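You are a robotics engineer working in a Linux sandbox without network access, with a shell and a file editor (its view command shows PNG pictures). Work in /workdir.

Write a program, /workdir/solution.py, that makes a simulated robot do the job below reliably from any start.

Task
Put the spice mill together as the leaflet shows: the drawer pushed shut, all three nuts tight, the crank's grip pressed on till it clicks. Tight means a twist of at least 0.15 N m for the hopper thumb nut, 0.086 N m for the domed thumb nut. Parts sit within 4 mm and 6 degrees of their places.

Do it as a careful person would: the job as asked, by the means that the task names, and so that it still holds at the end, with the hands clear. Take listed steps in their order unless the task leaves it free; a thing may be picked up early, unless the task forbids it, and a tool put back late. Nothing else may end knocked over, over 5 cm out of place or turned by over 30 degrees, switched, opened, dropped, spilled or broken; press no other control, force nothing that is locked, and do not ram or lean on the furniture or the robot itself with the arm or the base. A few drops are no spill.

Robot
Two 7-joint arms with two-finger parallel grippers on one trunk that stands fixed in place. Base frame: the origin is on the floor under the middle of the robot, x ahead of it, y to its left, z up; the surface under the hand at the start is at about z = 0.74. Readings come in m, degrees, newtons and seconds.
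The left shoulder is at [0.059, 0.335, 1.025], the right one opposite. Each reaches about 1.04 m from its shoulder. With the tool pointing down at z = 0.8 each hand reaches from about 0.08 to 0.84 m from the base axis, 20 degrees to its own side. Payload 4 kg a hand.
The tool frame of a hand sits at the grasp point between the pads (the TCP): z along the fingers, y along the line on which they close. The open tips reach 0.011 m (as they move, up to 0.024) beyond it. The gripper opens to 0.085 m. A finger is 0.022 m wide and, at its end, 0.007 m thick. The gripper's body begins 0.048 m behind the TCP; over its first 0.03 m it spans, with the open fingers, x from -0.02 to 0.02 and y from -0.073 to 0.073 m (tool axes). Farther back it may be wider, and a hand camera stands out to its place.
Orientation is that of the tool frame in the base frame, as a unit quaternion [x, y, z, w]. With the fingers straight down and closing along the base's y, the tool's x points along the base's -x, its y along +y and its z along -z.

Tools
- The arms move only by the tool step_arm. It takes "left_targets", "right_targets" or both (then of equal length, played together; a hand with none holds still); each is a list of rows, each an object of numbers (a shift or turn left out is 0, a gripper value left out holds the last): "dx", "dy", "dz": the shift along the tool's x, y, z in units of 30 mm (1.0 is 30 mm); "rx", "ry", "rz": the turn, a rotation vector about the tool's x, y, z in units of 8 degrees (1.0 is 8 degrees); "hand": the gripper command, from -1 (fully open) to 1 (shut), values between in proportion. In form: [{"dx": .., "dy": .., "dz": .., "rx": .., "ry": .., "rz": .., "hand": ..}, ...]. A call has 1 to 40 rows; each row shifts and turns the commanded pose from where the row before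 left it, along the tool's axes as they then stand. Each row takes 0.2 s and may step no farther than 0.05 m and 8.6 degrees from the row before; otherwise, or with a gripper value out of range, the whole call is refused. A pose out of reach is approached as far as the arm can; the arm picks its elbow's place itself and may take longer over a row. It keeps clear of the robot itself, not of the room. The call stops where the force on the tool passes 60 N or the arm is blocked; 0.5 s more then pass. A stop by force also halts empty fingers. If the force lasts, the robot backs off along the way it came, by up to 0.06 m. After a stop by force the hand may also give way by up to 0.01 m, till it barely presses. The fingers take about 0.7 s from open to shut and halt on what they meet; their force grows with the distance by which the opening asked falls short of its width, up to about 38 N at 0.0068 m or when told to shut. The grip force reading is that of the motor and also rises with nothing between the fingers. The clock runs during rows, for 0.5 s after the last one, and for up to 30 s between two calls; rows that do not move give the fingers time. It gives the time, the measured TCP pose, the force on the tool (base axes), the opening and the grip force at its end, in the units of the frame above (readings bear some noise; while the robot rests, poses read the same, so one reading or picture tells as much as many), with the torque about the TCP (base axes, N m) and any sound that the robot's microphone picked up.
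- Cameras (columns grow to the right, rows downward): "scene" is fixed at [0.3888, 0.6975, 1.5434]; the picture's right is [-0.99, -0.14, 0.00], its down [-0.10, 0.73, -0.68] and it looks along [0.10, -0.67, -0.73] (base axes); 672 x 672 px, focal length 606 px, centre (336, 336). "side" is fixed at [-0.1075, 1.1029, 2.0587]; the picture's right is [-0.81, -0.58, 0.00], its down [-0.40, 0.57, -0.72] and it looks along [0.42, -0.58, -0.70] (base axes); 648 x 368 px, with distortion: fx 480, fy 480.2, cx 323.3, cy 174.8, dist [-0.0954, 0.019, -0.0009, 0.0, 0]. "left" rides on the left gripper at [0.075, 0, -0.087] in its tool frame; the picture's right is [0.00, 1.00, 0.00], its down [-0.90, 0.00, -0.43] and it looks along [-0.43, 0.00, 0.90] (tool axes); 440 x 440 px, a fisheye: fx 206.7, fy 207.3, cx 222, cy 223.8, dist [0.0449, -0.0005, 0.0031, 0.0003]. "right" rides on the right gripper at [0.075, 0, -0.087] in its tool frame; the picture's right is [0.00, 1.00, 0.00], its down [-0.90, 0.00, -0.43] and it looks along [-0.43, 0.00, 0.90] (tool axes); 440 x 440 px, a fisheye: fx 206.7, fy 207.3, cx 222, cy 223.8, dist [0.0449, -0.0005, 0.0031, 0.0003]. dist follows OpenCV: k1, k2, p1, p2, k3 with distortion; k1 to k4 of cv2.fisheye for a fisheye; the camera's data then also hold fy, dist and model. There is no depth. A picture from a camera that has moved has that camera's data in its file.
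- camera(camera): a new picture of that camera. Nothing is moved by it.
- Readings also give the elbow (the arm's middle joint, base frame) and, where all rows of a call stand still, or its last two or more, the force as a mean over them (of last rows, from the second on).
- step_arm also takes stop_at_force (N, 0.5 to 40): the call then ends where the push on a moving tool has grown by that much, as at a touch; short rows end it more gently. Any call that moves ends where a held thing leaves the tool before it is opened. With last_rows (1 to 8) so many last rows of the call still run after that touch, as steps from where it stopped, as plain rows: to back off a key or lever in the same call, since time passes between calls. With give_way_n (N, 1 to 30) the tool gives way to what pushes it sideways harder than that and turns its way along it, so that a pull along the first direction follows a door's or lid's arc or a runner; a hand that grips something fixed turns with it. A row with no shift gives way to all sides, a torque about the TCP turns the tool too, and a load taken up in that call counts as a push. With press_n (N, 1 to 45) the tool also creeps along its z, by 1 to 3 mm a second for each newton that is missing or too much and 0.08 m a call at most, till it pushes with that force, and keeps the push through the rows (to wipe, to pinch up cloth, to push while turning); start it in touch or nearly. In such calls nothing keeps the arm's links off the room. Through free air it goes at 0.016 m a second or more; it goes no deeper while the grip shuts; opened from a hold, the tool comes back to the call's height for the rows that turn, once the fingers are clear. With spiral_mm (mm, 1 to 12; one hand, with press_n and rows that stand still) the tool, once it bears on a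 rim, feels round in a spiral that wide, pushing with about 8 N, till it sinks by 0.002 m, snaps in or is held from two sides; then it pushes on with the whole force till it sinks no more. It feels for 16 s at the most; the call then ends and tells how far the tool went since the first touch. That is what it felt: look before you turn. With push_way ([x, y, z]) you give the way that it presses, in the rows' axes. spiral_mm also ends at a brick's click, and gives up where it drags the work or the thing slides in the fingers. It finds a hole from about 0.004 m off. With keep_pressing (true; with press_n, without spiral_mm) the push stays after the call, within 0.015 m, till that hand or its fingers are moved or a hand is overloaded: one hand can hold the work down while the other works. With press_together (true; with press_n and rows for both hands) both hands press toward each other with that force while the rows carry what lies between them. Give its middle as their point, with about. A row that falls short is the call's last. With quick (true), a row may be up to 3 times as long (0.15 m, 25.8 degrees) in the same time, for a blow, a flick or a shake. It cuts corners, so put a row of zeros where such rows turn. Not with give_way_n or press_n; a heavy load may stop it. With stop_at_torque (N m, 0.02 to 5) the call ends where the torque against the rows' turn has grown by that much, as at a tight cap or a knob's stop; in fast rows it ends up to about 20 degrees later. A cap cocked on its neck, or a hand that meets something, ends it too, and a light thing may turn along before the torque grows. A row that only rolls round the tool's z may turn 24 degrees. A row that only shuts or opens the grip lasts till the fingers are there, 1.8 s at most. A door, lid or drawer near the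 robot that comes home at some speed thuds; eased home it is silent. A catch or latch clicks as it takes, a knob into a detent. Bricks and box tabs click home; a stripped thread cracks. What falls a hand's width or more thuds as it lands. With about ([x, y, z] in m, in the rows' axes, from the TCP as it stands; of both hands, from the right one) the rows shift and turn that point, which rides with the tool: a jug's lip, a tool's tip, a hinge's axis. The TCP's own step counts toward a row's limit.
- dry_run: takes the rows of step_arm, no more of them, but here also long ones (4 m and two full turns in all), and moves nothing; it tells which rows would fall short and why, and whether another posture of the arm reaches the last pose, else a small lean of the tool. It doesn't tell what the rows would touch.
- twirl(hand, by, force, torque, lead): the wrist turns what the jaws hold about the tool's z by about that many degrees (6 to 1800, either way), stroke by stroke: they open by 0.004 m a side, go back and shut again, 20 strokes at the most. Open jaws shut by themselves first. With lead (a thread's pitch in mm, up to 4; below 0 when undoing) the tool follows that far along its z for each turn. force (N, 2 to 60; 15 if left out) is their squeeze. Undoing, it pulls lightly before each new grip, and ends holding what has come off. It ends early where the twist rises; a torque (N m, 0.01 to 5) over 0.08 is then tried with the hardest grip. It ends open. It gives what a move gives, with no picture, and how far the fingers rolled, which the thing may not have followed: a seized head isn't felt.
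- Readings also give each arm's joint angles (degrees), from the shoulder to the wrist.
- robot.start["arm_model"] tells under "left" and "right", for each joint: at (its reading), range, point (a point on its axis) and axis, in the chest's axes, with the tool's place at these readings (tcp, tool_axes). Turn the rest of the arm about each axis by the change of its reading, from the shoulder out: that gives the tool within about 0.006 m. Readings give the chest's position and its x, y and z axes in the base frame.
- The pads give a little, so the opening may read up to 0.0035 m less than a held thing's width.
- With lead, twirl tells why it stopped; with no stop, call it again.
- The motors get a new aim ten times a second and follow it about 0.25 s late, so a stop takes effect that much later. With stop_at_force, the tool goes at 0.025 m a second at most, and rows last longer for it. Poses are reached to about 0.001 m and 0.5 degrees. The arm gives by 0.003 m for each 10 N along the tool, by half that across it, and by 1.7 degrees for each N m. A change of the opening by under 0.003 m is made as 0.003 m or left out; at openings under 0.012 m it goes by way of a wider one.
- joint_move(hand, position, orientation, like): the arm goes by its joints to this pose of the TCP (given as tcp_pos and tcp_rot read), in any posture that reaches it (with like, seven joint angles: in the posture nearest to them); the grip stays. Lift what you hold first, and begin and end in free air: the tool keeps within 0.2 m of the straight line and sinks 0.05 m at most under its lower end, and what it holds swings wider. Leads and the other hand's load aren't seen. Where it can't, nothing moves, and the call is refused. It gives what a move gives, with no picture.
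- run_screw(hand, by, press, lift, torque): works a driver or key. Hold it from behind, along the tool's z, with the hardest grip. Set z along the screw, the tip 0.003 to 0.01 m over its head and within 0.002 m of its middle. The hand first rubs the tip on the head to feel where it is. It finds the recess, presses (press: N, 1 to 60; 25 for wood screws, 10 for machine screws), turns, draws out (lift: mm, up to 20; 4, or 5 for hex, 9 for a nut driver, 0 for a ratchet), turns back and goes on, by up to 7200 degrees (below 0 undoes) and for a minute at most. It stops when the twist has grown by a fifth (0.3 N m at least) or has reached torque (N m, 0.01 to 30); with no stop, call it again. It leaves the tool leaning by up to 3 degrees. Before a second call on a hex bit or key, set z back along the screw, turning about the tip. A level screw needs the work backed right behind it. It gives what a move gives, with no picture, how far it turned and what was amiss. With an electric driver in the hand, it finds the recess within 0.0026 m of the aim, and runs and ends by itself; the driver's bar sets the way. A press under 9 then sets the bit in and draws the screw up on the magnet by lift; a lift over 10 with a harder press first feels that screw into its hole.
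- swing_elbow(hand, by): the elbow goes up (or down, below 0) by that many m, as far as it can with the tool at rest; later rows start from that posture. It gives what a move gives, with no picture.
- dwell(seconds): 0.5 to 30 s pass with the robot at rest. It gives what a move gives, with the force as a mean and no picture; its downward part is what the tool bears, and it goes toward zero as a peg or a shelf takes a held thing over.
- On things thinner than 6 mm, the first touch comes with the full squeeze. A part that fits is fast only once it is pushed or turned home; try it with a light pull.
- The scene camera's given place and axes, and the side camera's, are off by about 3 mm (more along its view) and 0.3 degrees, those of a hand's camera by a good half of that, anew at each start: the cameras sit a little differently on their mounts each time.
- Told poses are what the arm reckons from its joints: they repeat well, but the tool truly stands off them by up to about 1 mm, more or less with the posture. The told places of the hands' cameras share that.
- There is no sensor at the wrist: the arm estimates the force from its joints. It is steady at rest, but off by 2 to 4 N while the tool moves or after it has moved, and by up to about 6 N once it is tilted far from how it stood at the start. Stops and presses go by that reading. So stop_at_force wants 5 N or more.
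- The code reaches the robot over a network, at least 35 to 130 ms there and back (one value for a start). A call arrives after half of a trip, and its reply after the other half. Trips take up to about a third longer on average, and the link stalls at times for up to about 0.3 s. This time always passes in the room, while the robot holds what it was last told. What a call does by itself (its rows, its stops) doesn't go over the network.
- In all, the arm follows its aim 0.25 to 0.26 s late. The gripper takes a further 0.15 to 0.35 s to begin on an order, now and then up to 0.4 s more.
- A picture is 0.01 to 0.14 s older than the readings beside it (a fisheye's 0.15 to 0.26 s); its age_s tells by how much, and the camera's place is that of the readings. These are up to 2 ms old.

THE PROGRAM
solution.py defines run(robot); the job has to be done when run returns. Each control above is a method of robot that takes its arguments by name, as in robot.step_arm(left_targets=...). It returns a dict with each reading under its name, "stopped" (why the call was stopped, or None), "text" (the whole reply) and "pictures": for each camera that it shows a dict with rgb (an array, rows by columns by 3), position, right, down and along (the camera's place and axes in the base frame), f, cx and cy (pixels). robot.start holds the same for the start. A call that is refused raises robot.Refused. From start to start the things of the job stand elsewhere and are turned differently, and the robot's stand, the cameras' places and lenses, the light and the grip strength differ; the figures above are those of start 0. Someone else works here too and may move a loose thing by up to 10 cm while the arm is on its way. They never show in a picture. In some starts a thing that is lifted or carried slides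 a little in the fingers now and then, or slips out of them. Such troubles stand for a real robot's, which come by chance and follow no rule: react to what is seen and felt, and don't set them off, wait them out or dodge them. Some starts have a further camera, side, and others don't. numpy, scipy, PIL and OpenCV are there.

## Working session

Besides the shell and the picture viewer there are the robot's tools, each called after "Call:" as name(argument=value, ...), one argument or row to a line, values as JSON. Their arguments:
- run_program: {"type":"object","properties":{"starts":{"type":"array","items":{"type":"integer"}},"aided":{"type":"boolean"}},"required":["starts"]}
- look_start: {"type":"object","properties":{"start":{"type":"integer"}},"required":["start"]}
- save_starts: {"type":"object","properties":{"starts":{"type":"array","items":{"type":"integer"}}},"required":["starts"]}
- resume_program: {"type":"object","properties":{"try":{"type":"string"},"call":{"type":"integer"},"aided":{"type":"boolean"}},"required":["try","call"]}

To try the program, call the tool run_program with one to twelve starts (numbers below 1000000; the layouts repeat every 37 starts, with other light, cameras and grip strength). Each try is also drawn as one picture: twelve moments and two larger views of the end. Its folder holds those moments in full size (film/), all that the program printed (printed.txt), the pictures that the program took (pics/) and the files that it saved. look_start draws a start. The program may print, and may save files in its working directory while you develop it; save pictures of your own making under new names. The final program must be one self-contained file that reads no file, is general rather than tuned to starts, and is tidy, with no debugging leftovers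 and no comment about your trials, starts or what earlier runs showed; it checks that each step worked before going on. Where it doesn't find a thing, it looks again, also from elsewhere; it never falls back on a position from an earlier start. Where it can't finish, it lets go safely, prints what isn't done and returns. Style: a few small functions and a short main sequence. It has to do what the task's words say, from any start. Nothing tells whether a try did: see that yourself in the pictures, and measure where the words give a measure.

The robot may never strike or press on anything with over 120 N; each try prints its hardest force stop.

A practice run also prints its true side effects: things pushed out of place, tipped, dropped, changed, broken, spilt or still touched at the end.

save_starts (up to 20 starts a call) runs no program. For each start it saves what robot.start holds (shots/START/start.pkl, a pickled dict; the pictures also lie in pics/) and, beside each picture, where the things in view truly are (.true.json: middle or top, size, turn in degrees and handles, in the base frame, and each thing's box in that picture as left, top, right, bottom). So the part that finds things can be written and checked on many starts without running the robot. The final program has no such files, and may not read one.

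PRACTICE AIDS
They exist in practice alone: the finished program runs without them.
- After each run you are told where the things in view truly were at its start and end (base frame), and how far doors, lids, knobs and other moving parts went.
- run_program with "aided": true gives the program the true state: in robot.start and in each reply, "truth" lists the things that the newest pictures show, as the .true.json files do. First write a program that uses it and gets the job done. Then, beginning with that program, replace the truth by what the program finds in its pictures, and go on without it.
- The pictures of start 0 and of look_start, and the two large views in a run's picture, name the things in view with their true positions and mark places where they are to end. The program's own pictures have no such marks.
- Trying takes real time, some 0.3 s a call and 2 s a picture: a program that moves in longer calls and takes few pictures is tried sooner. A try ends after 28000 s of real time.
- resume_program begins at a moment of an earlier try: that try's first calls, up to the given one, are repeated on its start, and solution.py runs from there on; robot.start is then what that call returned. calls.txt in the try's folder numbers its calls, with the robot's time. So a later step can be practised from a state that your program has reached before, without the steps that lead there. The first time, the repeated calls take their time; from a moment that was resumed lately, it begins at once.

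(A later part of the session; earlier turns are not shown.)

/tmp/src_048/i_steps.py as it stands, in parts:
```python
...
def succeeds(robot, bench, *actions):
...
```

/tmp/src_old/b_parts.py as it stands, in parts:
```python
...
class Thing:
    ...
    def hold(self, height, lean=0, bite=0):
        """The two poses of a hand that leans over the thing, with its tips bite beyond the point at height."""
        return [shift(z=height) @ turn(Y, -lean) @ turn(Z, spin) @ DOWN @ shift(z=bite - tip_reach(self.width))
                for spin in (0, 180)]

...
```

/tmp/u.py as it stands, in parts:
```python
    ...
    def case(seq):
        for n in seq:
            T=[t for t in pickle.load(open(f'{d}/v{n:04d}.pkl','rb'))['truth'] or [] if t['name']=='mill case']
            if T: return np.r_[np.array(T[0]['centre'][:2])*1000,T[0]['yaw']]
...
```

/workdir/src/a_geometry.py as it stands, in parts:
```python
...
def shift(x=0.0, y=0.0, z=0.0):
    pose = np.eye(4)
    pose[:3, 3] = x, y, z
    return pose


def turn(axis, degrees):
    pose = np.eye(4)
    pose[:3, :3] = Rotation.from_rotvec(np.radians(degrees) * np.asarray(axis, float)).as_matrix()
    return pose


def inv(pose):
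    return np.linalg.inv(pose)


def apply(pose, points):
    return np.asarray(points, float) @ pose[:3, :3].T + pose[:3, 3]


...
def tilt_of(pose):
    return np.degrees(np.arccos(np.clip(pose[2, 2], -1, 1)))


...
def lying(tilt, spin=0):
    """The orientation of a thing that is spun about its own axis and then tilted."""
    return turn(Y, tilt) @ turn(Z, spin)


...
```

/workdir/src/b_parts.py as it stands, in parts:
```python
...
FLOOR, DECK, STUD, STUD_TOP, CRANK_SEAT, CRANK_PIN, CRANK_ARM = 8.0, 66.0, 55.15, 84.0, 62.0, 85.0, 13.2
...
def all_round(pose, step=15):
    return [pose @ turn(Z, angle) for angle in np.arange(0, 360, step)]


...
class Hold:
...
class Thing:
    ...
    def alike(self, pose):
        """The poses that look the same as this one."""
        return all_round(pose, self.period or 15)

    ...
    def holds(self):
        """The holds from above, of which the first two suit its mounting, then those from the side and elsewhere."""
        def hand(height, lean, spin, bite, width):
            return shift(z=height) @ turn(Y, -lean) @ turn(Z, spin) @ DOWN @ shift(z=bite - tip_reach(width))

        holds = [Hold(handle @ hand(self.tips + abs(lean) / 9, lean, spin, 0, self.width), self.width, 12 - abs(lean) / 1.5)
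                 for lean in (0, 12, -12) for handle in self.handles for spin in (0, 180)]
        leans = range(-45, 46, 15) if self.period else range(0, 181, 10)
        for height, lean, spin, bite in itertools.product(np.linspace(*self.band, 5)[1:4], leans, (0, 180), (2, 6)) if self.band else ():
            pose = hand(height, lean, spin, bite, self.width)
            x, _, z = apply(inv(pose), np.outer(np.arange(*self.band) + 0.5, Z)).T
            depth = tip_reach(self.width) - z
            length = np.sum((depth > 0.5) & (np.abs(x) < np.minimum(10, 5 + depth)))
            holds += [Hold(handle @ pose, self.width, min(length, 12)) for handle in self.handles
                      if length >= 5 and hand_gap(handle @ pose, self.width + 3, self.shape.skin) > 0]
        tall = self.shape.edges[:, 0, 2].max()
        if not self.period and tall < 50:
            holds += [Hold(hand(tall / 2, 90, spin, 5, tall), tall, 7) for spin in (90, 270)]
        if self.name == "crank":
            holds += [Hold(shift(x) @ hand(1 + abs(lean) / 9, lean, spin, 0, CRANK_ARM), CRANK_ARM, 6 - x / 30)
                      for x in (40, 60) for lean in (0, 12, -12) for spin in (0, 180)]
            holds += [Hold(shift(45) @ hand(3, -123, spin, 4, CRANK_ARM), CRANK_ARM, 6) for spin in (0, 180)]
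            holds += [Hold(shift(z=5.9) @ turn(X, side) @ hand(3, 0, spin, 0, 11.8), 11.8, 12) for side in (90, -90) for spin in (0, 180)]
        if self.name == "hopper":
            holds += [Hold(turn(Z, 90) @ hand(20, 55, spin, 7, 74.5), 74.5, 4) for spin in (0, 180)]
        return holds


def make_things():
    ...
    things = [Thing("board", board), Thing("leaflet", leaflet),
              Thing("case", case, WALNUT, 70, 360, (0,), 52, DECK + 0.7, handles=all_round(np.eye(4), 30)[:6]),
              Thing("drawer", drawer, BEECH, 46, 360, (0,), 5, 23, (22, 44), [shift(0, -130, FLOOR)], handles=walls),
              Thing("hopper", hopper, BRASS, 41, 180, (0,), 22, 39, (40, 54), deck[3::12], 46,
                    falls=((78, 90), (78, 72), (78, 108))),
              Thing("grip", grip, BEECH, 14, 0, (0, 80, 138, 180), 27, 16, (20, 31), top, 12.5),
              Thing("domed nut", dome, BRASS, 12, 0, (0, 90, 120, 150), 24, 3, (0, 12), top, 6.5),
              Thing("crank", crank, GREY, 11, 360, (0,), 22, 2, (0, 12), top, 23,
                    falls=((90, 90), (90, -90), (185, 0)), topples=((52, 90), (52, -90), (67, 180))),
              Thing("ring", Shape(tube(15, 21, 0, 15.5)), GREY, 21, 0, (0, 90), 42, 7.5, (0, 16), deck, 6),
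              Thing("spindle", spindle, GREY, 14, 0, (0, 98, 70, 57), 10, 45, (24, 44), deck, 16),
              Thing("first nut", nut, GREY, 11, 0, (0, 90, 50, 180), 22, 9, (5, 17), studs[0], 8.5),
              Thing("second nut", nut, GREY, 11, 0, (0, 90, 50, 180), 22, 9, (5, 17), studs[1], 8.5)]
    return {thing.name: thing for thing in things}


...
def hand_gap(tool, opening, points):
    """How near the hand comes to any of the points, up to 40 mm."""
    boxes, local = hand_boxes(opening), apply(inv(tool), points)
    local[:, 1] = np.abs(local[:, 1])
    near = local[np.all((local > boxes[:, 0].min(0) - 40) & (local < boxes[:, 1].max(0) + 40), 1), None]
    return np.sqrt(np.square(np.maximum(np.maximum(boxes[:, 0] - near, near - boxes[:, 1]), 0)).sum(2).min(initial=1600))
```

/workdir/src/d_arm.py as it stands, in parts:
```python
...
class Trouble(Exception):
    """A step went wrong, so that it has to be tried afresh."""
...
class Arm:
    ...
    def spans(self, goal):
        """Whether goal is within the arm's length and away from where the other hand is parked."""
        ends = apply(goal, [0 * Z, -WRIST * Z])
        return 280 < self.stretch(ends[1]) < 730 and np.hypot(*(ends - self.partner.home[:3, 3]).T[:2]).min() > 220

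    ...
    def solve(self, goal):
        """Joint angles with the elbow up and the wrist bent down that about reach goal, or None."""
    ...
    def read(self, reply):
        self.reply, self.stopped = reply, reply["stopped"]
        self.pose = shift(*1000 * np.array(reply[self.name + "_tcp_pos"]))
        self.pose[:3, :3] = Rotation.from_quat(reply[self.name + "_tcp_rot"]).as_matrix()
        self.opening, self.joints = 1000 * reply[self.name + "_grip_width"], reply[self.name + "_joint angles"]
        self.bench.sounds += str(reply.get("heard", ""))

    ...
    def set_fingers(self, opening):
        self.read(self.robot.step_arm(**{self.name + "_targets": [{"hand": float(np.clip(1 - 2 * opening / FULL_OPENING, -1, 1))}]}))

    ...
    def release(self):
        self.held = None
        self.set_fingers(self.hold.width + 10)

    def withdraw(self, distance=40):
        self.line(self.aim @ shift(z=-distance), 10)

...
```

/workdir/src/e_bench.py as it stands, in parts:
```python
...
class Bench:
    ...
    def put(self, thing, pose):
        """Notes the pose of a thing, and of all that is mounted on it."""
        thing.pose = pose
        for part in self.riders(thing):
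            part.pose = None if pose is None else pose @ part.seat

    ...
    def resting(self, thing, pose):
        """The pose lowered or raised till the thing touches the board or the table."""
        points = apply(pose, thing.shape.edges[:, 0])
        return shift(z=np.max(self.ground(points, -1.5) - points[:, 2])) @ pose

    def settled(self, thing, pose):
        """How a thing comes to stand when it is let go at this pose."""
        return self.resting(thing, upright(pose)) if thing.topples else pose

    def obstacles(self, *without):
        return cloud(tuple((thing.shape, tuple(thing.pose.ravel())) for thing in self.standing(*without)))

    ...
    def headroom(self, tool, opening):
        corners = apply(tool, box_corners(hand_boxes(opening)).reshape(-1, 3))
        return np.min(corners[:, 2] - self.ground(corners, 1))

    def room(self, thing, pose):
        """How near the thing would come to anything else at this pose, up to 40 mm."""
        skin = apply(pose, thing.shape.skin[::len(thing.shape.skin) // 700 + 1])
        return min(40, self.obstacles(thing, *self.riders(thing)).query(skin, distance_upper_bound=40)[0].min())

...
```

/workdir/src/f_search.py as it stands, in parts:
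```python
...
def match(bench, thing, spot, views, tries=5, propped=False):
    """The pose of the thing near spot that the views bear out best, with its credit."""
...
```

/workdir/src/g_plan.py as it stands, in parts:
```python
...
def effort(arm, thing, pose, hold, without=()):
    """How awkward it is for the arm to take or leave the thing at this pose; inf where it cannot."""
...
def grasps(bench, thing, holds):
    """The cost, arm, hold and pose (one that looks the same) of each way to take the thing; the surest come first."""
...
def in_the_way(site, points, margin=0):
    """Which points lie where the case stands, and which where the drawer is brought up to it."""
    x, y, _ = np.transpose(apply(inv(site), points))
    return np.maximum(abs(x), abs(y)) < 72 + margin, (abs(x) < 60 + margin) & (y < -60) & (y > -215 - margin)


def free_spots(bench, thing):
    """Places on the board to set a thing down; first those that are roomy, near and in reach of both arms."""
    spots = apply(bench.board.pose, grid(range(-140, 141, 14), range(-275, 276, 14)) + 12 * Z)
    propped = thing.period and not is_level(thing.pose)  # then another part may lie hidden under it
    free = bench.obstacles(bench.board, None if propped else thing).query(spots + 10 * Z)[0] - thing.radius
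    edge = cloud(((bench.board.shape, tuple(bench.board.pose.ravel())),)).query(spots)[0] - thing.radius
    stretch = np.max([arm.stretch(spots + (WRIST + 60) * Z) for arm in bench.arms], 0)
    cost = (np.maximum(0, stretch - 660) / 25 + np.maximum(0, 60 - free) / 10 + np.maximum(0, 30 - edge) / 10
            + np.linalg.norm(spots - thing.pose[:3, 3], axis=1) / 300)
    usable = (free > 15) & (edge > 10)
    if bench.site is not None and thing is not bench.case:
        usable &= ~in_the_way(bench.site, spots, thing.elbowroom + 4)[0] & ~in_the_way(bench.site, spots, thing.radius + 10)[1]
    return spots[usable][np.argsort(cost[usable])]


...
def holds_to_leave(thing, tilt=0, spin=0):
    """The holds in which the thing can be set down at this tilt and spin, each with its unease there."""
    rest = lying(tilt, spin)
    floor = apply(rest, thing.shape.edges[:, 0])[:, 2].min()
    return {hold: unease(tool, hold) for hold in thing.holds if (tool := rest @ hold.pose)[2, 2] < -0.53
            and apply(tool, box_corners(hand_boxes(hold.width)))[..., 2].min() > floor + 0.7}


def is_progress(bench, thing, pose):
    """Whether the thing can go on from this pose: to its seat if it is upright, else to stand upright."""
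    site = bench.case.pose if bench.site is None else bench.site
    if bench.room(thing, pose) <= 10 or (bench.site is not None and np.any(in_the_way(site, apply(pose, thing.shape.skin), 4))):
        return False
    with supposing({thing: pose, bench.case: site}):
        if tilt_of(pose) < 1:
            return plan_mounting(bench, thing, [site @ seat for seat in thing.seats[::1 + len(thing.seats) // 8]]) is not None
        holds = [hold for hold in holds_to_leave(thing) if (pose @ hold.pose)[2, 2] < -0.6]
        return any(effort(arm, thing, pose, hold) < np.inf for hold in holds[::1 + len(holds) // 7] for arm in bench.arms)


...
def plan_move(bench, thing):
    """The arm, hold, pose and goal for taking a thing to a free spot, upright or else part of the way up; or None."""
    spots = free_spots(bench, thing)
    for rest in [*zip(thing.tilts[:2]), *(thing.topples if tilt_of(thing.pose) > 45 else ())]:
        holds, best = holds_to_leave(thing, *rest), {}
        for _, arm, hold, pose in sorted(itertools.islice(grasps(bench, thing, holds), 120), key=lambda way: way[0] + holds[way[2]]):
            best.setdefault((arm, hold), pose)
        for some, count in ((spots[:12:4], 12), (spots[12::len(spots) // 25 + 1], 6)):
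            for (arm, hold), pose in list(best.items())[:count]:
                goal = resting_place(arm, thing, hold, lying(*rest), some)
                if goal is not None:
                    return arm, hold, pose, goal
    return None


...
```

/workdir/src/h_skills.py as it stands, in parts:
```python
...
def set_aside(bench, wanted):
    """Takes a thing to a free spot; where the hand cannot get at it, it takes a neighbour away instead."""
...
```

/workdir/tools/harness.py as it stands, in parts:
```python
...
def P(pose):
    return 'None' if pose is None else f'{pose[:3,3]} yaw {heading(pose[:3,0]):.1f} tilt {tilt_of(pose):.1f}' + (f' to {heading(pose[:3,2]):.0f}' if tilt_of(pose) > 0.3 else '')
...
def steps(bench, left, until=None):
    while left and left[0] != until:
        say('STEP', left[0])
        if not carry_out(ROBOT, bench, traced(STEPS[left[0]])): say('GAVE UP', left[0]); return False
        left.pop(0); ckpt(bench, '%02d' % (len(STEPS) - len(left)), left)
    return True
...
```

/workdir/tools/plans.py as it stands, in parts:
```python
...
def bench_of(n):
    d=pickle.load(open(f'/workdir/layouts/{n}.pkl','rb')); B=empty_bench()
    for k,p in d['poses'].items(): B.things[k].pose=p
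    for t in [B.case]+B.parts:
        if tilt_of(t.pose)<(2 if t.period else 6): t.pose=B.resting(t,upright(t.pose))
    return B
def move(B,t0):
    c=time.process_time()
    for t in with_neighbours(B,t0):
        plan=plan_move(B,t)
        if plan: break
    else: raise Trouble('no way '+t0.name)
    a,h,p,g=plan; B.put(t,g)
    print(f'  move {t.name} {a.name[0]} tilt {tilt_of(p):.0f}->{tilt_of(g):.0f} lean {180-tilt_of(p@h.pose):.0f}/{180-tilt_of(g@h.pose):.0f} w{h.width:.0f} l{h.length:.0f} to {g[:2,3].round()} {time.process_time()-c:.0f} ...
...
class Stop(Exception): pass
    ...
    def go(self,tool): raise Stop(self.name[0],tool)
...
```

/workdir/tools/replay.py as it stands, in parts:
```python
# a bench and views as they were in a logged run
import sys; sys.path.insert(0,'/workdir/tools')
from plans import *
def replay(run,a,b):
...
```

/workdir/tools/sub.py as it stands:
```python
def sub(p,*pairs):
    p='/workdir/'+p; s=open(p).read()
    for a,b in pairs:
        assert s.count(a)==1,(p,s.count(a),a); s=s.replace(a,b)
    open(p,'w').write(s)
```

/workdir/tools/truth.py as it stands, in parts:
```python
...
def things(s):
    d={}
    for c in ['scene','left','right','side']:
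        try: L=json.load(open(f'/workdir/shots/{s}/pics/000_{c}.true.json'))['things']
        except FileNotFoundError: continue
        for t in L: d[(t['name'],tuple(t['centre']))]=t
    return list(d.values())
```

View /tmp/a.png

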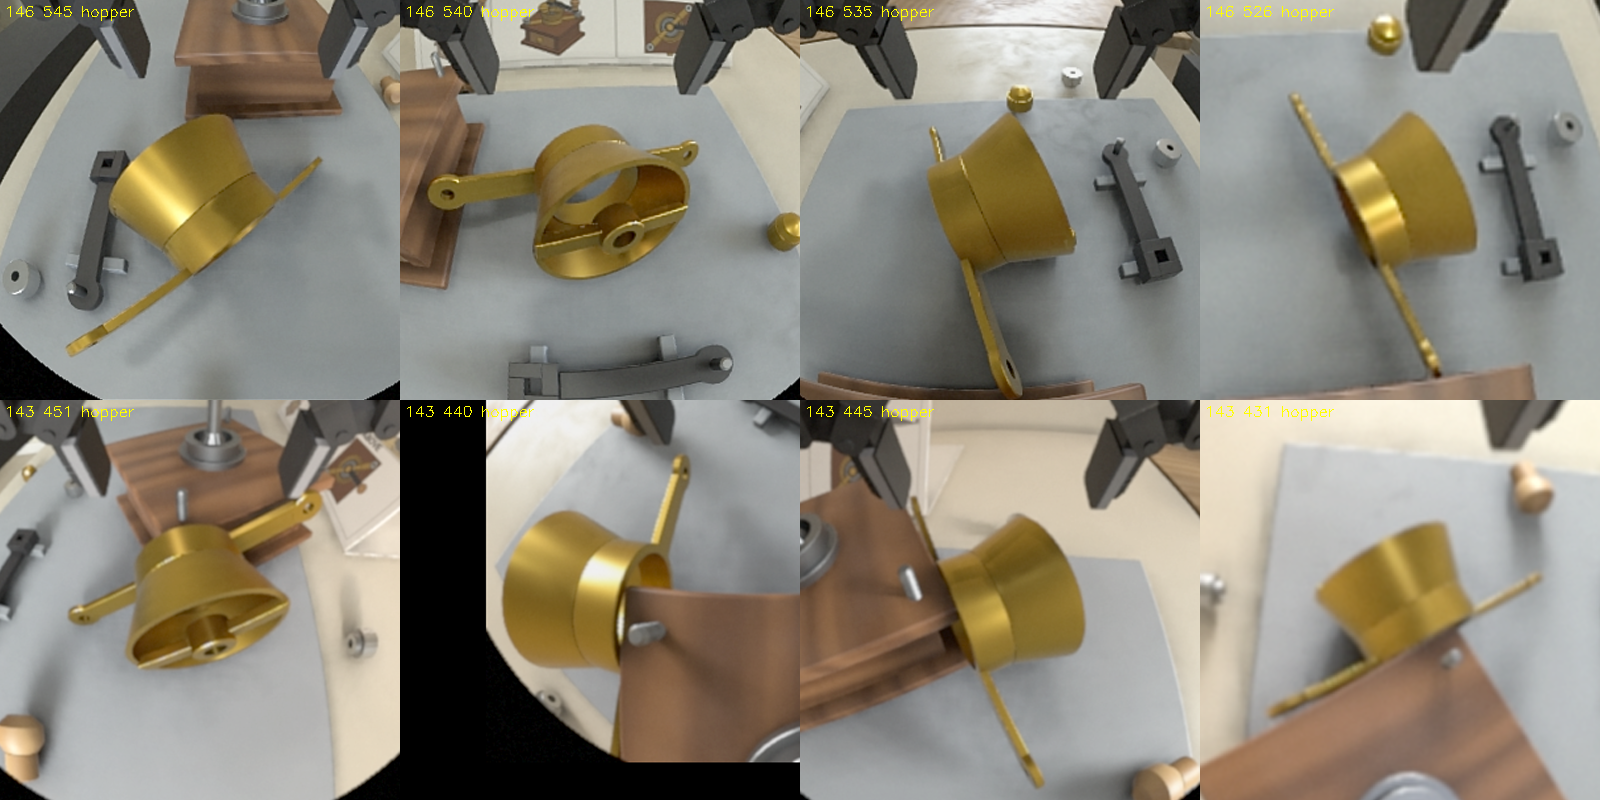

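```bash
cd /workdir && export OMP_NUM_THREADS=1 && PYTHONPATH=tools python3 - <<'E'
from sub import sub
sub('src/b_parts.py',
('''            holds += [Hold(shift(45) @ hand(3, -123, spin, 4, CRANK_ARM), CRANK_ARM, 6) for spin in (0, 180)]
''','''            holds += [Hold(shift(x) @ hand(3, lean, spin, 4, CRANK_ARM), CRANK_ARM, 6)
                      for x, lean in ((45, -123), (38, 130)) for spin in (0, 180)]
'''),
('(52, -90), (67, 180))','(52, -90), (67, 180), (73, 0))'))
sub('src/g_plan.py',
('''def free_spots(bench, thing):''','''def obstructs(bench, thing, points, beside, before):
    """Which of a thing's points lie within these margins of the room that is kept for the case and for the drawer."""
    if bench.site is None or thing is bench.case:
        return np.zeros(len(points), bool)
    return in_the_way(bench.site, points, beside)[0] | in_the_way(bench.site, points, before)[1] & (thing.name != "drawer")


def free_spots(bench, thing):'''),
('''    usable = (free > 15) & (edge > 10)
    if bench.site is not None and thing is not bench.case:
        usable &= ~in_the_way(bench.site, spots, thing.elbowroom + 4)[0] & ~in_the_way(bench.site, spots, thing.radius + 10)[1]
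''','''    usable = (free > 15) & (edge > 10) & ~obstructs(bench, thing, spots, thing.elbowroom + 4, thing.radius + 10)
'''),
('''(bench.site is not None and np.any(in_the_way(site, apply(pose, thing.shape.skin), 4))):''','''obstructs(bench, thing, apply(pose, thing.shape.skin), 4, 4).any():'''))
E
(python3 tools/lost.py "'048_start129',1066,1105,1151,'crank'" "'048_start133',152,195,201,'drawer',hide=('first nut','second nut')" > /tmp/o1 2>&1 &) ; python3 tools/lost.py "'048_start146',487,530,541,'hopper'"  "'048_start143',392,435,446,'hopper'" "'047_start129',171,210,226,'drawer',hide=('ring',)"; sleep 20; cat /tmp/o1
```

```text
048_start146 hopper search [ 481.16 -159.36  783.27] yaw -70.6 tilt 78.2 to -158 1 5s
   closer hopper [ 481.22 -159.62  782.89] yaw -71.1 tilt 78.3 to -159 mid [ 456.52 -169.65  788.61] 0.65 true [ 457. -169.  788.] tilt 78 yaw -71.0 15s
  move crank l tilt 0->0 lean 15/15 w22 l8 to [332. -94.] 2s
  move crank l tilt 0->0 lean 0/0 w22 l12 to [332. -94.] 2s
  move crank l tilt 0->0 lean 0/0 w22 l12 to [332. -94.] 2s
048_start143 hopper search None 1 14s
   NOT FOUND hopper true [ 622. -169.  793.] tilt 91 yaw -154.0
047_start129 drawer search None 1 6s
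   closer drawer [459.14 164.29 761.43] yaw 124.8 tilt 10.9 to -143 mid [462.55 166.93 784.74] 0.59 ? 20s
  move drawer r tilt 11->0 lean 11/0 w5 l12 to [558.  78.] 2s
048_start129 crank search [ 396.29 -147.56  765.27] yaw -128.3 tilt 175.1 to -135 1 17s
   closer crank [ 396.4  -148.29  765.47] yaw -128.5 tilt 175.0 to -129 mid [ 369.57 -181.75  759.36] 0.81 true [ 370. -182.  758.] tilt 175 yaw -128.0 11s
   no way crank
048_start133 drawer search None 3 5s
   closer drawer [426.81 158.06 769.02] yaw -132.4 tilt 16.1 to -153 mid [414.9  160.99 789.3 ] 0.57 true [415. 162. 789.] tilt 16 yaw -132.0 44s
  move drawer r tilt 16->0 lean 6/15 w5 l12 to [565. 138.] 2s
```

```bash
cd /workdir && export OMP_NUM_THREADS=1 && PYTHONPATH=tools python3 - <<'E'
from sub import sub
sub('src/b_parts.py',
('''Hold(turn(Z, 90) @ hand(20, 55, spin, 7, 74.5), 74.5, 4) for spin in (0, 180)]''','''Hold(turn(Z, 90) @ hand(20, lean, spin, 7, 74), 74, 4) for lean in (55, 80) for spin in (0, 180)]'''))
sub('src/e_bench.py',('if thing.topples else pose','if thing.topples and tilt_of(pose) < 80 else pose'))
sub('src/g_plan.py',
('''        holds = [hold for hold in holds_to_leave(thing) if (pose @ hold.pose)[2, 2] < -0.6]''',
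'''        holds = [hold for rest in thing.topples or [()] for hold in holds_to_leave(thing, *rest) if (pose @ hold.pose)[2, 2] < -0.55]'''),
('(thing.topples if tilt_of','(thing.topples + thing.falls if tilt_of'))
E
cat > /tmp/t3.py <<'E'
import sys; sys.path.insert(0,'/workdir/tools')
from replay import *
def why(B,t,holds):
    for pose in t.alike(t.pose):
      for h in holds:
        tool=pose@h.pose
        if tool[2,2]<-0.3:
            pts=B.obstacles(t,B.board).data
            print(' lean %.0f y %.2f'%(180-tilt_of(tool),tool[2,1]),'head %.1f %.1f'%(B.headroom(tool,h.width),B.headroom(tool,h.width+14)),'gap %.0f'%hand_gap(tool,h.width+14,pts),[(a.spans(tool),None if a.solve(tool) is None else a.solve(tool).round()) for a in B.arms])
def right(B,t):
    for k in range(4):
        try: move(B,t)
        except Trouble as e: print('  ',e); break
        B.put(t,B.settled(t,t.pose))
        if tilt_of(t.pose)<1: break
B,V=replay('048_start129',1066,1105); t=B.things['crank']; t.seat=None; t.pose=shift(396.4,-148.3,765.5)@turn(Z,-128.5+180)@turn(Y,185)
right(B,t)
B,V=replay('048_start146',487,541); t=B.things['hopper']; t.seat=None; t.fallen=True; t.pose=None
s,t.pose=match(B,t,np.array([457,-169,779.]),V); print(s,P(t.pose),P(B.case.pose))
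why(B,t,t.holds[-4:]); print('self gap',[hand_gap(h.pose,77,t.shape.skin) for h in t.holds[-4:]],[hand_gap(h.pose,71,t.shape.skin) for h in t.holds[-4:]],[h in holds_to_leave(t) for h in t.holds[-4:]])
right(B,t)
E
python3 /tmp/t3.py
```

```text
   no way crank
0.6480920669900307 [ 481.21 -159.62  782.88] yaw -71.1 tilt 78.3 to -159 [478.08  -5.8  752.01] yaw -86.7 tilt 0.0
 lean 26 y -0.21 head 17.2 20.5 gap 37 [(np.False_, None), (np.True_, None)]
 lean 26 y 0.21 head 17.2 20.5 gap 37 [(np.False_, None), (np.True_, None)]
 lean 12 y -0.21 head 18.7 22.5 gap 31 [(np.True_, array([ 48.,  73., -20.,  28.,  20.,  93., -77.])), (np.True_, array([  1.,  40., -20., 105.,   1.,  39.,   1.]))]
 lean 12 y 0.21 head 18.7 22.5 gap 31 [(np.True_, array([ 48.,  73., -20.,  28.,  20.,  93., 103.])), (np.True_, None)]
self gap [np.float64(1.3250000000000028), np.float64(1.32500000000001), np.float64(2.876532970249048), np.float64(2.8765329702490408)] [np.float64(0.0), np.float64(0.0), np.float64(0.09389850334191152), np.float64(0.09389850334190442)] [False, True, False, False]
  move crank l tilt 0->0 lean 15/15 w22 l8 to [332. -94.] 2s
  move crank l tilt 0->0 lean 0/0 w22 l12 to [332. -94.] 2s
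  move crank l tilt 0->0 lean 0/0 w22 l12 to [332. -94.] 2s
  move crank l tilt 0->0 lean 0/0 w22 l12 to [332. -94.] 2s
```

```bash
cd /workdir && export OMP_NUM_THREADS=1 && PYTHONPATH=tools python3 - <<'E'
from sub import sub
sub('src/b_parts.py',
('''Hold(turn(Z, 90) @ hand(20, lean, spin, 7, 74), 74, 4) for lean in (55, 80) for spin in (0, 180)]''','''Hold(turn(Z, -90) @ hand(20, lean, spin, 7, 73), 73, 4) for lean in (55, 75) for spin in (0, 180)]'''),
('((45, -123), (38, 130))','((45, -123), (38, 130), (35, 180))'))
E
python3 /tmp/t3.py | grep -v " lean [0-9]* y"; cat > /tmp/t4.py <<'E'
import sys; sys.path.insert(0,'/workdir/tools')
from plans import *
rng=np.random.default_rng(int(sys.argv[1]))
for k in range(14):
    n=int(rng.integers(37))
    try: B=bench_of(n)
    except FileNotFoundError: continue
    t=B.things[('crank','hopper')[k%2]]; f=t.falls[int(rng.integers(3))]
    for nm in ('drawer','ring','spindle'): B.things[nm].pose=None
    while True:
        p=B.resting(t,B.board.pose@shift(rng.uniform(-130,130),rng.uniform(-260,260))@turn(Z,rng.uniform(0,360))@lying(*f))
        if B.room(t,p)>12: break
    t.pose=p; print(n,t.name,f,P(p))
    for j in range(4):
        try: move(B,t)
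        except Trouble as e: print('  FAIL',e); break
        B.put(t,B.settled(t,t.pose))
        if tilt_of(t.pose)<1: break
E
(python3 /tmp/t4.py 1 > /tmp/o1 2>&1 &); python3 /tmp/t4.py 2 | cut -c1-110; sleep 5; cut -c1-110 /tmp/o1
```

```text
  move crank r tilt 175->175 lean 5/5 w13 l6 to [504. -28.] 1s
  move crank l tilt 175->73 lean 55/57 w13 l6 to [532.  59.] 0s
0.6480920669900307 [ 481.21 -159.62  782.88] yaw -71.1 tilt 78.3 to -159 [478.08  -5.8  752.01] yaw -86.7 tilt 0.0
self gap [np.float64(1.4750000000000014), np.float64(1.4750000000000085), np.float64(2.8755680542378763), np.float64(2.8755680542378834)] [np.float64(0.0), np.float64(0.0), np.float64(0.05715447973175358), np.float64(0.05715447973175358)] [False, True, False, False]
  move hopper r tilt 78->78 lean 12/3 w73 l4 to [471. 189.] 0s
  move hopper l tilt 78->0 lean 23/55 w73 l4 to [ 478. -184.] 0s
30 crank (90, 90) [390.34 178.13 763.  ] yaw 121.1 tilt 90.0 to 31
  move crank l tilt 90->52 lean 0/38 w12 l12 to [335. 132.] 0s
12 hopper (78, 72) [603.84 -19.96 785.62] yaw 109.0 tilt 78.0 to 23
  move hopper l tilt 78->0 lean 28/55 w73 l4 to [547. -66.] 0s
20 crank (90, 90) [594.5  349.06 763.  ] yaw -28.1 tilt 90.0 to -118
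  move crank l tilt 90->52 lean 0/38 w12 l12 to [567. -10.] 1s
14 hopper (78, 72) [652.47 288.04 785.62] yaw -155.3 tilt 78.0 to 119
  move hopper l tilt 78->78 lean 18/3 w73 l4 to [643.  46.] 1s
  move hopper r tilt 78->0 lean 23/55 w73 l4 to [578. 299.] 0s
33 crank (185, 0) [602.38 336.12 764.71] yaw 54.0 tilt 175.0 to 54
  move crank l tilt 175->73 lean 55/57 w13 l6 to [604. -13.] 1s
16 hopper (78, 72) [569.91  68.88 785.62] yaw 157.0 tilt 78.0 to 71
  move hopper r tilt 78->78 lean 18/3 w73 l4 to [613. -67.] 3s
  move hopper r tilt 78->78 lean 3/3 w73 l4 to [516.  58.] 3s
  move hopper r tilt 78->78 lean 3/3 w73 l4 to [624. -96.] 3s
  move hopper r tilt 78->78 lean 3/3 w73 l4 to [548.  45.] 2s
9 crank (90, 90) [613.41 150.3  763.  ] yaw -131.4 tilt 90.0 to 139
  move crank l tilt 90->52 lean 0/38 w12 l12 to [479. 144.] 1s
25 hopper (78, 108) [ 563.47 -181.87  785.62] yaw 100.0 tilt 78.0 to 6
  move hopper r tilt 78->0 lean 28/55 w73 l4 to [445. 209.] 0s
31 crank (185, 0) [652.77 269.58 764.71] yaw 41.2 tilt 175.0 to 41
  move crank l tilt 175->175 lean 5/5 w13 l6 to [570.  70.] 1s
  move crank r tilt 175->67 lean 52/56 w13 l6 to [459.  64.] 0s
7 hopper (78, 72) [ 538.51 -252.5   785.62] yaw -172.3 tilt 78.0 to 102
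  move hopper r tilt 78->0 lean 28/55 w73 l4 to [475. 152.] 0s
17 crank (185, 0) [512.94 332.58 764.71] yaw -19.5 tilt 175.0 to -19
  move crank l tilt 175->175 lean 5/5 w13 l6 to [572.  18.] 0s
  move crank l tilt 175->175 lean 5/5 w13 l6 to [ 516. -150.] 7s
  move crank l tilt 175->175 lean 5/5 w13 l6 to [529.   3.] 10s
  move crank l tilt 175->175 lean 5/5 w13 l6 to [ 516. -150.] 7s
9 hopper (78, 90) [ 516.11 -280.47  782.12] yaw 143.3 tilt 78.0 to 53
  move hopper r tilt 78->0 lean 23/55 w73 l4 to [426. 135.] 1s
35 crank (90, 90) [ 428.93 -111.47  763.  ] yaw -46.2 tilt 90.0 to -136
  FAIL no way crank
0 hopper (78, 90) [618.54 324.   782.12] yaw 36.1 tilt 78.0 to -54
  move hopper l tilt 78->0 lean 23/55 w73 l4 to [607. -36.] 0s
17 crank (90, -90) [579.08  42.13 763.  ] yaw -152.0 tilt 90.0 to -62
  move crank r tilt 90->90 lean 0/0 w12 l12 to [618. -32.] 11s
  move crank l tilt 90->90 lean 0/0 w12 l12 to [ 520. -158.] 9s
  move crank r tilt 90->90 lean 0/0 w12 l12 to [536.  -2.] 14s
  move crank r tilt 90->90 lean 0/0 w12 l12 to [618. -32.] 12s
9 hopper (78, 72) [ 499.43 -251.58  785.62] yaw -43.0 tilt 78.0 to -129
  move hopper r tilt 78->0 lean 28/55 w73 l4 to [426. 135.] 0s
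28 crank (185, 0) [450.57  61.62 764.71] yaw 90.1 tilt 175.0 to 90
  FAIL no way crank
2 hopper (78, 90) [462.82 300.23 782.12] yaw 158.9 tilt 78.0 to 69
  move hopper l tilt 78->0 lean 23/55 w73 l4 to [571. -34.] 1s
17 crank (90, 90) [623.38 287.25 763.  ] yaw -117.8 tilt 90.0 to 152
  move crank l tilt 90->90 lean 0/0 w12 l12 to [568.  10.] 8s
```

```bash
cd /workdir && export OMP_NUM_THREADS=1 && cat > exp/tip.py <<'E'
# practice only: lays the crank and the hopper on their sides, to see whether they are stood up again
def lay(bench, thing, falls):
    spots = free_spots(bench, thing)[:48:4]
    ways = [((lying(*f) @ h.pose)[2, 2] + 0.3 / h.length, f, h) for f in falls for h in thing.holds]
    for z, fall, hold in sorted(ways, key=first)[:60]:
        for _, arm, _, pose in itertools.islice(grasps(bench, thing, [hold]), 2):
            for spot in spots:
                for around in all_round(shift(*spot), 30):
                    goal = bench.resting(thing, around @ lying(*fall) @ shift(*-thing.core))
                    up = max(0, 4 - bench.headroom(goal @ hold.pose, hold.width + 14)) + 3; goal = shift(z=up) @ goal
                    if arm.spans(goal @ hold.pose) and effort(arm, thing, goal, hold) < np.inf and bench.room(thing, goal) > 22:
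                        say('LAY', thing.name, fall, 'up %.0f lean %.0f' % (up, 180 - tilt_of(goal @ hold.pose)), goal[:3, 3])
                        pick(arm, thing, hold, pose); arm.go(goal @ inv(arm.in_hand), 12)
                        arm.release(); arm.set_fingers(min(85, hold.width + 30)); arm.withdraw(60)
                        thing.fallen = True; bench.put(thing, None); return
    say('NO LAY', thing.name)
def ready(bench, thing):
    if thing.pose is None: raise Trouble('missing')
    say('FOUND', thing.name, 'tilt %.0f' % tilt_of(thing.pose))
    for _ in range(5):
        if tilt_of(thing.pose) < 2.5: say('UPRIGHT', thing.name); return
        set_aside(bench, thing)
    raise Trouble('loop')
def carry_out(robot, bench, step):
    return succeeds(robot, bench, step) or any(succeeds(robot, bench, let_go, survey, step) for _ in range(3))
def main(bench, left):
    k = int(abs(ROBOT.start['left_tcp_pos'][0] * 1e4 + ROBOT.start['right_tcp_pos'][1] * 1e4))
    steps(bench, left[:2]); bench.site = None
    for name, falls in (('crank', [[(80, 90), (80, -90)], [(108, 0), (108, 180)]][k % 2]), ('hopper', [(78, 90)])):
        t = bench.things[name]
        succeeds(ROBOT, bench, lambda b: lay(b, t, falls))
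        if t.pose is None: say('RESULT', name, carry_out(ROBOT, bench, lambda b: ready(b, t)))
    any(succeeds(ROBOT, bench, let_go, stand_clear) for _ in range(3))
E
sed -n 1,200p tools/harness.py | grep -n "def \|peek_round\|look_closer" | head -40
cat > /tmp/t5.py <<'E'
import sys; sys.path.insert(0,'/workdir/tools')
from plans import *
say=print; exec(open('/workdir/exp/tip.py').read())
def pick(*a): raise Stop
for n in (0,2,9,12,14,20):
    B=bench_of(n)
    for name,falls in (('crank',[(80,90),(80,-90)]),('crank',[(108,0),(108,180)]),('hopper',[(78,90)])):
        c=time.process_time()
        try: lay(B,B.things[name],falls)
        except Stop: print('   %d %.0fs'%(n,time.process_time()-c))
E
timeout 200 python3 /tmp/t5.py | paste - - | cut -c1-120
```

```text
10:    def __init__(s, robot):
13:    def __getattr__(s, k):
15:        def call(**kw):
31:def look(self):
39:def P(pose):
41:def say(*a): print(f'[{ROBOT.n} {ROBOT.t:.0f}s]', *a, flush=True)
42:def ckpt(bench, tag, left):
47:def truth_list():
49:def true_of(t, pose=None):
52:def err(t):
56:def wrapped(name):
57:    def deco(g):
62:def _(f, *a):
65:def _(f, bench, thing, views, *a):
69:def _(f, bench, thing, spots, views):
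73:def _(f, bench, thing, score, pose, views):
75:@wrapped('look_closer')
76:def _(f, bench, thing, poses, views):
79:def _(f, thing, guesses, views, *a):
82:def _(f, arm, view, **k):
86:def _(f, bench, part, views):
89:def _(f, *a):
92:def _(f, bench):
95:def _(f, arm, seat):
99:def _(f, arm, seat, feel):
102:def _(f, bench):
106:def _(f, arm, nut, *a, **k):
109:def _(f, *a):
112:def _(f, bench):
115:def _(f, bench, thing):
121:def _(f, arm, thing, hold, pose):
123:def traced(step):
124:    def call(*a):
130:def begin(robot):
144:def steps(bench, left, until=None):
150:def run(robot):
LAY crank (80, 90) up 52 lean 80 [469.08  50.21 818.55]	   0 0s
LAY crank (108, 0) up 3 lean 63 [467.79  54.02 847.2 ]	   0 0s
LAY hopper (78, 90) up 26 lean 78 [532.57  73.67 807.94]	   0 0s
LAY crank (80, 90) up 44 lean 80 [438.88  64.   806.55]	   2 0s
LAY crank (108, 180) up 4 lean 63 [465.59 -86.2  770.38]	   2 0s
LAY hopper (78, 90) up 3 lean 23 [544.33 -90.   785.12]	   2 0s
LAY crank (80, 90) up 56 lean 80 [ 384.   -110.88  818.55]	   9 0s
LAY crank (108, 180) up 8 lean 63 [380.2  -96.41 774.25]	   9 0s
LAY hopper (78, 90) up 26 lean 78 [ 565.33 -219.91  807.94]	   9 0s
LAY crank (80, 90) up 57 lean 80 [535.17  21.37 819.83]	   12 0s
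LAY crank (108, 180) up 4 lean 63 [528.35  25.04 770.38]	   12 0s
LAY hopper (78, 90) up 3 lean 23 [577.36 -34.18 785.12]	   12 0s
LAY crank (80, 90) up 56 lean 80 [603.22  37.15 818.55]	   14 0s
LAY crank (108, 180) up 4 lean 63 [592.59  39.8  770.38]	   14 0s
LAY hopper (78, 90) up 3 lean 23 [635.71  40.   785.12]	   14 0s
LAY crank (80, 90) up 56 lean 80 [540.41 -21.73 818.55]	   20 0s
LAY crank (108, 180) up 4 lean 63 [519.62 -17.09 770.38]	   20 0s
LAY hopper (78, 90) up 26 lean 78 [576.11 -52.67 807.94]	   20 0s
```

```bash
cd /workdir && ./b tip
```

```text
2080 lines
```

Call:
run_program(
  starts=[0,2,9,12,14,20,25],
  aided=true,
)

```text
start 0: the program ran to its end; ended at 927 s after 551 calls; force stops 0; side effects: none; picture: runs/049_start0/film.png
truly, at the start (base frame, m): mill case middle [0.664, 0.124, 0.794], turned 76.0 degrees; mill drawer middle [0.685, 0.33, 0.774], turned -3.0 degrees; grinding ring middle [0.624, 0.007, 0.76], turned 91.0 degrees; mill spindle middle [0.6, 0.378, 0.795], turned 96.0 degrees; hopper middle [0.63, -0.166, 0.779], turned -96.0 degrees; mill crank middle [0.457, -0.038, 0.77], turned -96.0 degrees; hopper thumb nut middle [0.367, 0.11, 0.751], turned -96.0 degrees; hopper thumb nut middle [0.406, 0.167, 0.76], turned -137.0 degrees; domed thumb nut middle [0.492, 0.161, 0.762], turned -119.0 degrees; crank grip middle [0.529, -0.124, 0.765], turned 111.0 degrees; grey work board middle [0.553, 0.12, 0.75], turned -96.0 degrees
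truly, at the end (base frame, m): mill case middle [0.664, 0.124, 0.794], turned 76.0 degrees; mill drawer middle [0.685, 0.33, 0.774], turned -3.0 degrees; grinding ring middle [0.624, 0.007, 0.76], turned 91.0 degrees; mill spindle middle [0.6, 0.378, 0.795], turned 96.0 degrees; hopper middle [0.428, -0.13, 0.779], turned 31.0 degrees; mill crank middle [0.44, 0.035, 0.762], turned -178.0 degrees; hopper thumb nut middle [0.367, 0.11, 0.751], turned -96.0 degrees; hopper thumb nut middle [0.444, 0.145, 0.76], turned -171.0 degrees; domed thumb nut middle [0.613, 0.039, 0.764], turned 19.0 degrees; crank grip middle [0.531, -0.123, 0.764], turned 76.0 degrees; impeller middle [0.529, -0.695, 0.758], turned -90.0 degrees

start 2: the program ran to its end; ended at 545 s after 322 calls; force stops 0; side effects: none; picture: runs/049_start2/film.png
truly, at the start (base frame, m): mill case middle [0.578, 0.143, 0.794], turned -90.0 degrees; mill drawer middle [0.402, 0.262, 0.774], turned -39.0 degrees; grinding ring middle [0.605, 0.023, 0.76], turned -108.0 degrees; mill spindle middle [0.753, 0.208, 0.775], turned -163.0 degrees; hopper middle [0.611, -0.089, 0.779], turned -8.0 degrees; mill crank middle [0.464, -0.024, 0.77], turned -90.0 degrees; hopper thumb nut middle [0.576, 0.264, 0.76], turned 4.0 degrees; hopper thumb nut middle [0.405, -0.147, 0.76], turned -83.0 degrees; domed thumb nut middle [0.473, -0.255, 0.75], turned -168.0 degrees; crank grip middle [0.56, -0.259, 0.753], turned 102.0 degrees; grey work board middle [0.543, 0.143, 0.75], turned -90.0 degrees
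truly, at the end (base frame, m): mill case middle [0.527, 0.142, 0.794], turned -119.0 degrees; mill drawer middle [0.402, 0.262, 0.774], turned -39.0 degrees; grinding ring middle [0.605, 0.023, 0.76], turned -108.0 degrees; mill spindle middle [0.753, 0.208, 0.775], turned -163.0 degrees; hopper middle [0.642, -0.063, 0.779], turned -120.0 degrees; mill crank middle [0.487, 0.006, 0.762], turned 26.0 degrees; hopper thumb nut middle [0.576, 0.264, 0.76], turned 4.0 degrees; hopper thumb nut middle [0.405, -0.147, 0.76], turned -83.0 degrees; domed thumb nut middle [0.473, -0.255, 0.75], turned -168.0 degrees; crank grip middle [0.56, -0.259, 0.753], turned 102.0 degrees; impeller middle [0.529, -0.695, 0.758], turned -90.0 degrees

start 9: the program ran to its end; ended at 664 s after 375 calls; force stops 0; side effects: none; picture: runs/049_start9/film.png
truly, at the start (base frame, m): mill case middle [0.545, -0.024, 0.794], turned -90.0 degrees; mill drawer middle [0.454, 0.202, 0.774], turned 146.0 degrees; grinding ring middle [0.659, 0.011, 0.76], turned 115.0 degrees; mill spindle middle [0.747, 0.218, 0.749], turned 94.0 degrees; hopper middle [0.587, -0.315, 0.779], turned -54.0 degrees; mill crank middle [0.43, -0.191, 0.77], turned -90.0 degrees; hopper thumb nut middle [0.463, -0.375, 0.748], turned -174.0 degrees; hopper thumb nut middle [0.357, -0.339, 0.748], turned 33.0 degrees; domed thumb nut middle [0.426, -0.03, 0.762], turned 84.0 degrees; crank grip middle [0.489, -0.133, 0.765], turned 73.0 degrees; grey work board middle [0.51, -0.024, 0.75], turned -90.0 degrees; leaflet middle [0.833, -0.042, 0.873], turned -87.0 degrees
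truly, at the end (base frame, m): mill case middle [0.545, -0.024, 0.794], turned -90.0 degrees; mill drawer middle [0.454, 0.202, 0.774], turned 146.0 degrees; grinding ring middle [0.659, 0.011, 0.76], turned 115.0 degrees; mill spindle middle [0.747, 0.218, 0.749], turned 94.0 degrees; hopper middle [0.539, -0.245, 0.779], turned -140.0 degrees; mill crank middle [0.377, -0.06, 0.762], turned -100.0 degrees; hopper thumb nut middle [0.464, -0.375, 0.748], turned -173.0 degrees; hopper thumb nut middle [0.359, -0.337, 0.748], turned 35.0 degrees; domed thumb nut middle [0.398, 0.065, 0.762], turned 124.0 degrees; crank grip middle [0.493, -0.135, 0.766], turned -16.0 degrees

start 12: the program ran to its end; ended at 685 s after 411 calls; force stops 0; side effects: none; picture: runs/049_start12/film.png
truly, at the start (base frame, m): mill case middle [0.532, 0.166, 0.794], turned -72.0 degrees; mill drawer middle [0.46, 0.374, 0.774], turned -162.0 degrees; grinding ring middle [0.714, 0.061, 0.756], turned -79.0 degrees; mill spindle middle [0.638, 0.316, 0.795], turned -144.0 degrees; hopper middle [0.691, -0.079, 0.779], turned 103.0 degrees; mill crank middle [0.463, -0.031, 0.77], turned -88.0 degrees; hopper thumb nut middle [0.446, -0.26, 0.748], turned -36.0 degrees; hopper thumb nut middle [0.391, 0.22, 0.76], turned 175.0 degrees; domed thumb nut middle [0.733, 0.121, 0.752], turned -47.0 degrees; crank grip middle [0.555, -0.228, 0.752], turned 175.0 degrees; grey work board middle [0.536, 0.139, 0.75], turned -87.0 degrees
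truly, at the end (base frame, m): mill case middle [0.506, 0.151, 0.794], turned -177.0 degrees; mill drawer middle [0.46, 0.374, 0.774], turned -162.0 degrees; grinding ring middle [0.714, 0.061, 0.756], turned -79.0 degrees; mill spindle middle [0.638, 0.316, 0.795], turned -144.0 degrees; hopper middle [0.534, -0.11, 0.779], turned -20.0 degrees; mill crank middle [0.55, -0.014, 0.762], turned -54.0 degrees; hopper thumb nut middle [0.485, -0.219, 0.748], turned -34.0 degrees; hopper thumb nut middle [0.391, 0.22, 0.76], turned 175.0 degrees; domed thumb nut middle [0.733, 0.121, 0.752], turned -47.0 degrees; crank grip middle [0.555, -0.228, 0.752], turned 175.0 degrees; impeller middle [0.529, -0.695, 0.758], turned -90.0 degrees

start 14: the program ran to its end; ended at 680 s after 399 calls; force stops 0; side effects: none; picture: runs/049_start14/film.png
truly, at the start (base frame, m): mill case middle [0.459, 0.121, 0.794], turned 169.0 degrees; mill drawer middle [0.509, 0.389, 0.774], turned 122.0 degrees; grinding ring middle [0.724, 0.14, 0.76], turned -146.0 degrees; mill spindle middle [0.767, 0.394, 0.749], turned -78.0 degrees; hopper middle [0.6, -0.155, 0.779], turned -174.0 degrees; mill crank middle [0.493, -0.034, 0.77], turned -86.0 degrees; hopper thumb nut middle [0.592, -0.051, 0.76], turned -83.0 degrees; hopper thumb nut middle [0.66, 0.216, 0.76], turned -73.0 degrees; domed thumb nut middle [0.375, -0.042, 0.752], turned -142.0 degrees; crank grip middle [0.758, -0.033, 0.752], turned 17.0 degrees; grey work board middle [0.561, 0.138, 0.75], turned -86.0 degrees
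truly, at the end (base frame, m): mill case middle [0.457, 0.122, 0.794], turned 169.0 degrees; mill drawer middle [0.509, 0.389, 0.774], turned 122.0 degrees; grinding ring middle [0.724, 0.14, 0.76], turned -146.0 degrees; mill spindle middle [0.767, 0.394, 0.749], turned -78.0 degrees; hopper middle [0.67, -0.004, 0.779], turned 60.0 degrees; mill crank middle [0.608, 0.048, 0.762], turned -122.0 degrees; hopper thumb nut middle [0.592, -0.051, 0.76], turned -83.0 degrees; hopper thumb nut middle [0.66, 0.216, 0.76], turned -73.0 degrees; domed thumb nut middle [0.375, -0.042, 0.752], turned -142.0 degrees; crank grip middle [0.758, -0.033, 0.752], turned 17.0 degrees; impeller middle [0.529, -0.595, 0.758], turned -90.0 degrees; impeller thumb nut middle [0.629, -0.54, 0.754], turned -90.0 degrees

start 20: the program ran to its end; ended at 1319 s after 688 calls; force stops 0; side effects: sm crank on the floor; picture: runs/049_start20/film.png
truly, at the start (base frame, m): mill case middle [0.472, 0.12, 0.794], turned -168.0 degrees; mill drawer middle [0.465, 0.292, 0.774], turned -94.0 degrees; grinding ring middle [0.736, 0.276, 0.755], turned -98.0 degrees; mill spindle middle [0.638, 0.393, 0.795], turned 67.0 degrees; hopper middle [0.702, 0.104, 0.779], turned -85.0 degrees; mill crank middle [0.45, -0.051, 0.77], turned -94.0 degrees; hopper thumb nut middle [0.493, -0.186, 0.76], turned -134.0 degrees; hopper thumb nut middle [0.576, -0.214, 0.751], turned -2.0 degrees; domed thumb nut middle [0.398, -0.007, 0.762], turned 122.0 degrees; crank grip middle [0.61, 0.108, 0.765], turned -27.0 degrees; grey work board middle [0.543, 0.109, 0.75], turned -94.0 degrees
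truly, at the end (base frame, m): mill case middle [0.472, 0.12, 0.794], turned -168.0 degrees; mill drawer middle [0.465, 0.292, 0.774], turned -94.0 degrees; grinding ring middle [0.736, 0.276, 0.755], turned -98.0 degrees; mill spindle middle [0.638, 0.393, 0.795], turned 67.0 degrees; hopper middle [0.579, -0.042, 0.779], turned -32.0 degrees; mill crank middle [0.262, -0.017, 0.01], turned 108.0 degrees; hopper thumb nut middle [0.49, -0.225, 0.748], turned 129.0 degrees; hopper thumb nut middle [0.576, -0.214, 0.751], turned -2.0 degrees; domed thumb nut middle [0.398, -0.007, 0.762], turned 122.0 degrees; crank grip middle [0.609, 0.106, 0.764], turned -63.0 degrees; impeller middle [0.529, -0.695, 0.758], turned -90.0 degrees

start 25: the program ran to its end; ended at 518 s after 289 calls; force stops 0; side effects: none; picture: runs/049_start25/film.png
truly, at the start (base frame, m): mill case middle [0.556, 0.036, 0.794], turned 76.0 degrees; mill drawer middle [0.479, 0.181, 0.774], turned -91.0 degrees; grinding ring middle [0.509, 0.281, 0.76], turned -37.0 degrees; mill spindle middle [0.736, 0.066, 0.783], turned -16.0 degrees; hopper middle [0.613, -0.273, 0.779], turned 91.0 degrees; mill crank middle [0.457, -0.146, 0.77], turned -91.0 degrees; hopper thumb nut middle [0.58, -0.097, 0.76], turned 101.0 degrees; hopper thumb nut middle [0.411, -0.134, 0.76], turned 50.0 degrees; domed thumb nut middle [0.377, -0.078, 0.762], turned -98.0 degrees; crank grip middle [0.431, 0.031, 0.765], turned 179.0 degrees; grey work board middle [0.54, 0.02, 0.75], turned -91.0 degrees
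truly, at the end (base frame, m): mill case middle [0.585, 0.033, 0.794], turned -151.0 degrees; mill drawer middle [0.479, 0.181, 0.774], turned -91.0 degrees; grinding ring middle [0.509, 0.281, 0.76], turned -37.0 degrees; mill spindle middle [0.736, 0.066, 0.783], turned -16.0 degrees; hopper middle [0.537, -0.203, 0.779], turned -122.0 degrees; mill crank middle [0.375, -0.419, 0.75], turned -68.0 degrees; hopper thumb nut middle [0.58, -0.097, 0.76], turned 101.0 degrees; hopper thumb nut middle [0.411, -0.134, 0.76], turned 50.0 degrees; domed thumb nut middle [0.377, -0.078, 0.762], turned -98.0 degrees; crank grip middle [0.401, 0.127, 0.764], turned 145.0 degrees; impeller middle [0.529, -0.695, 0.758], turned -90.0 degrees
```

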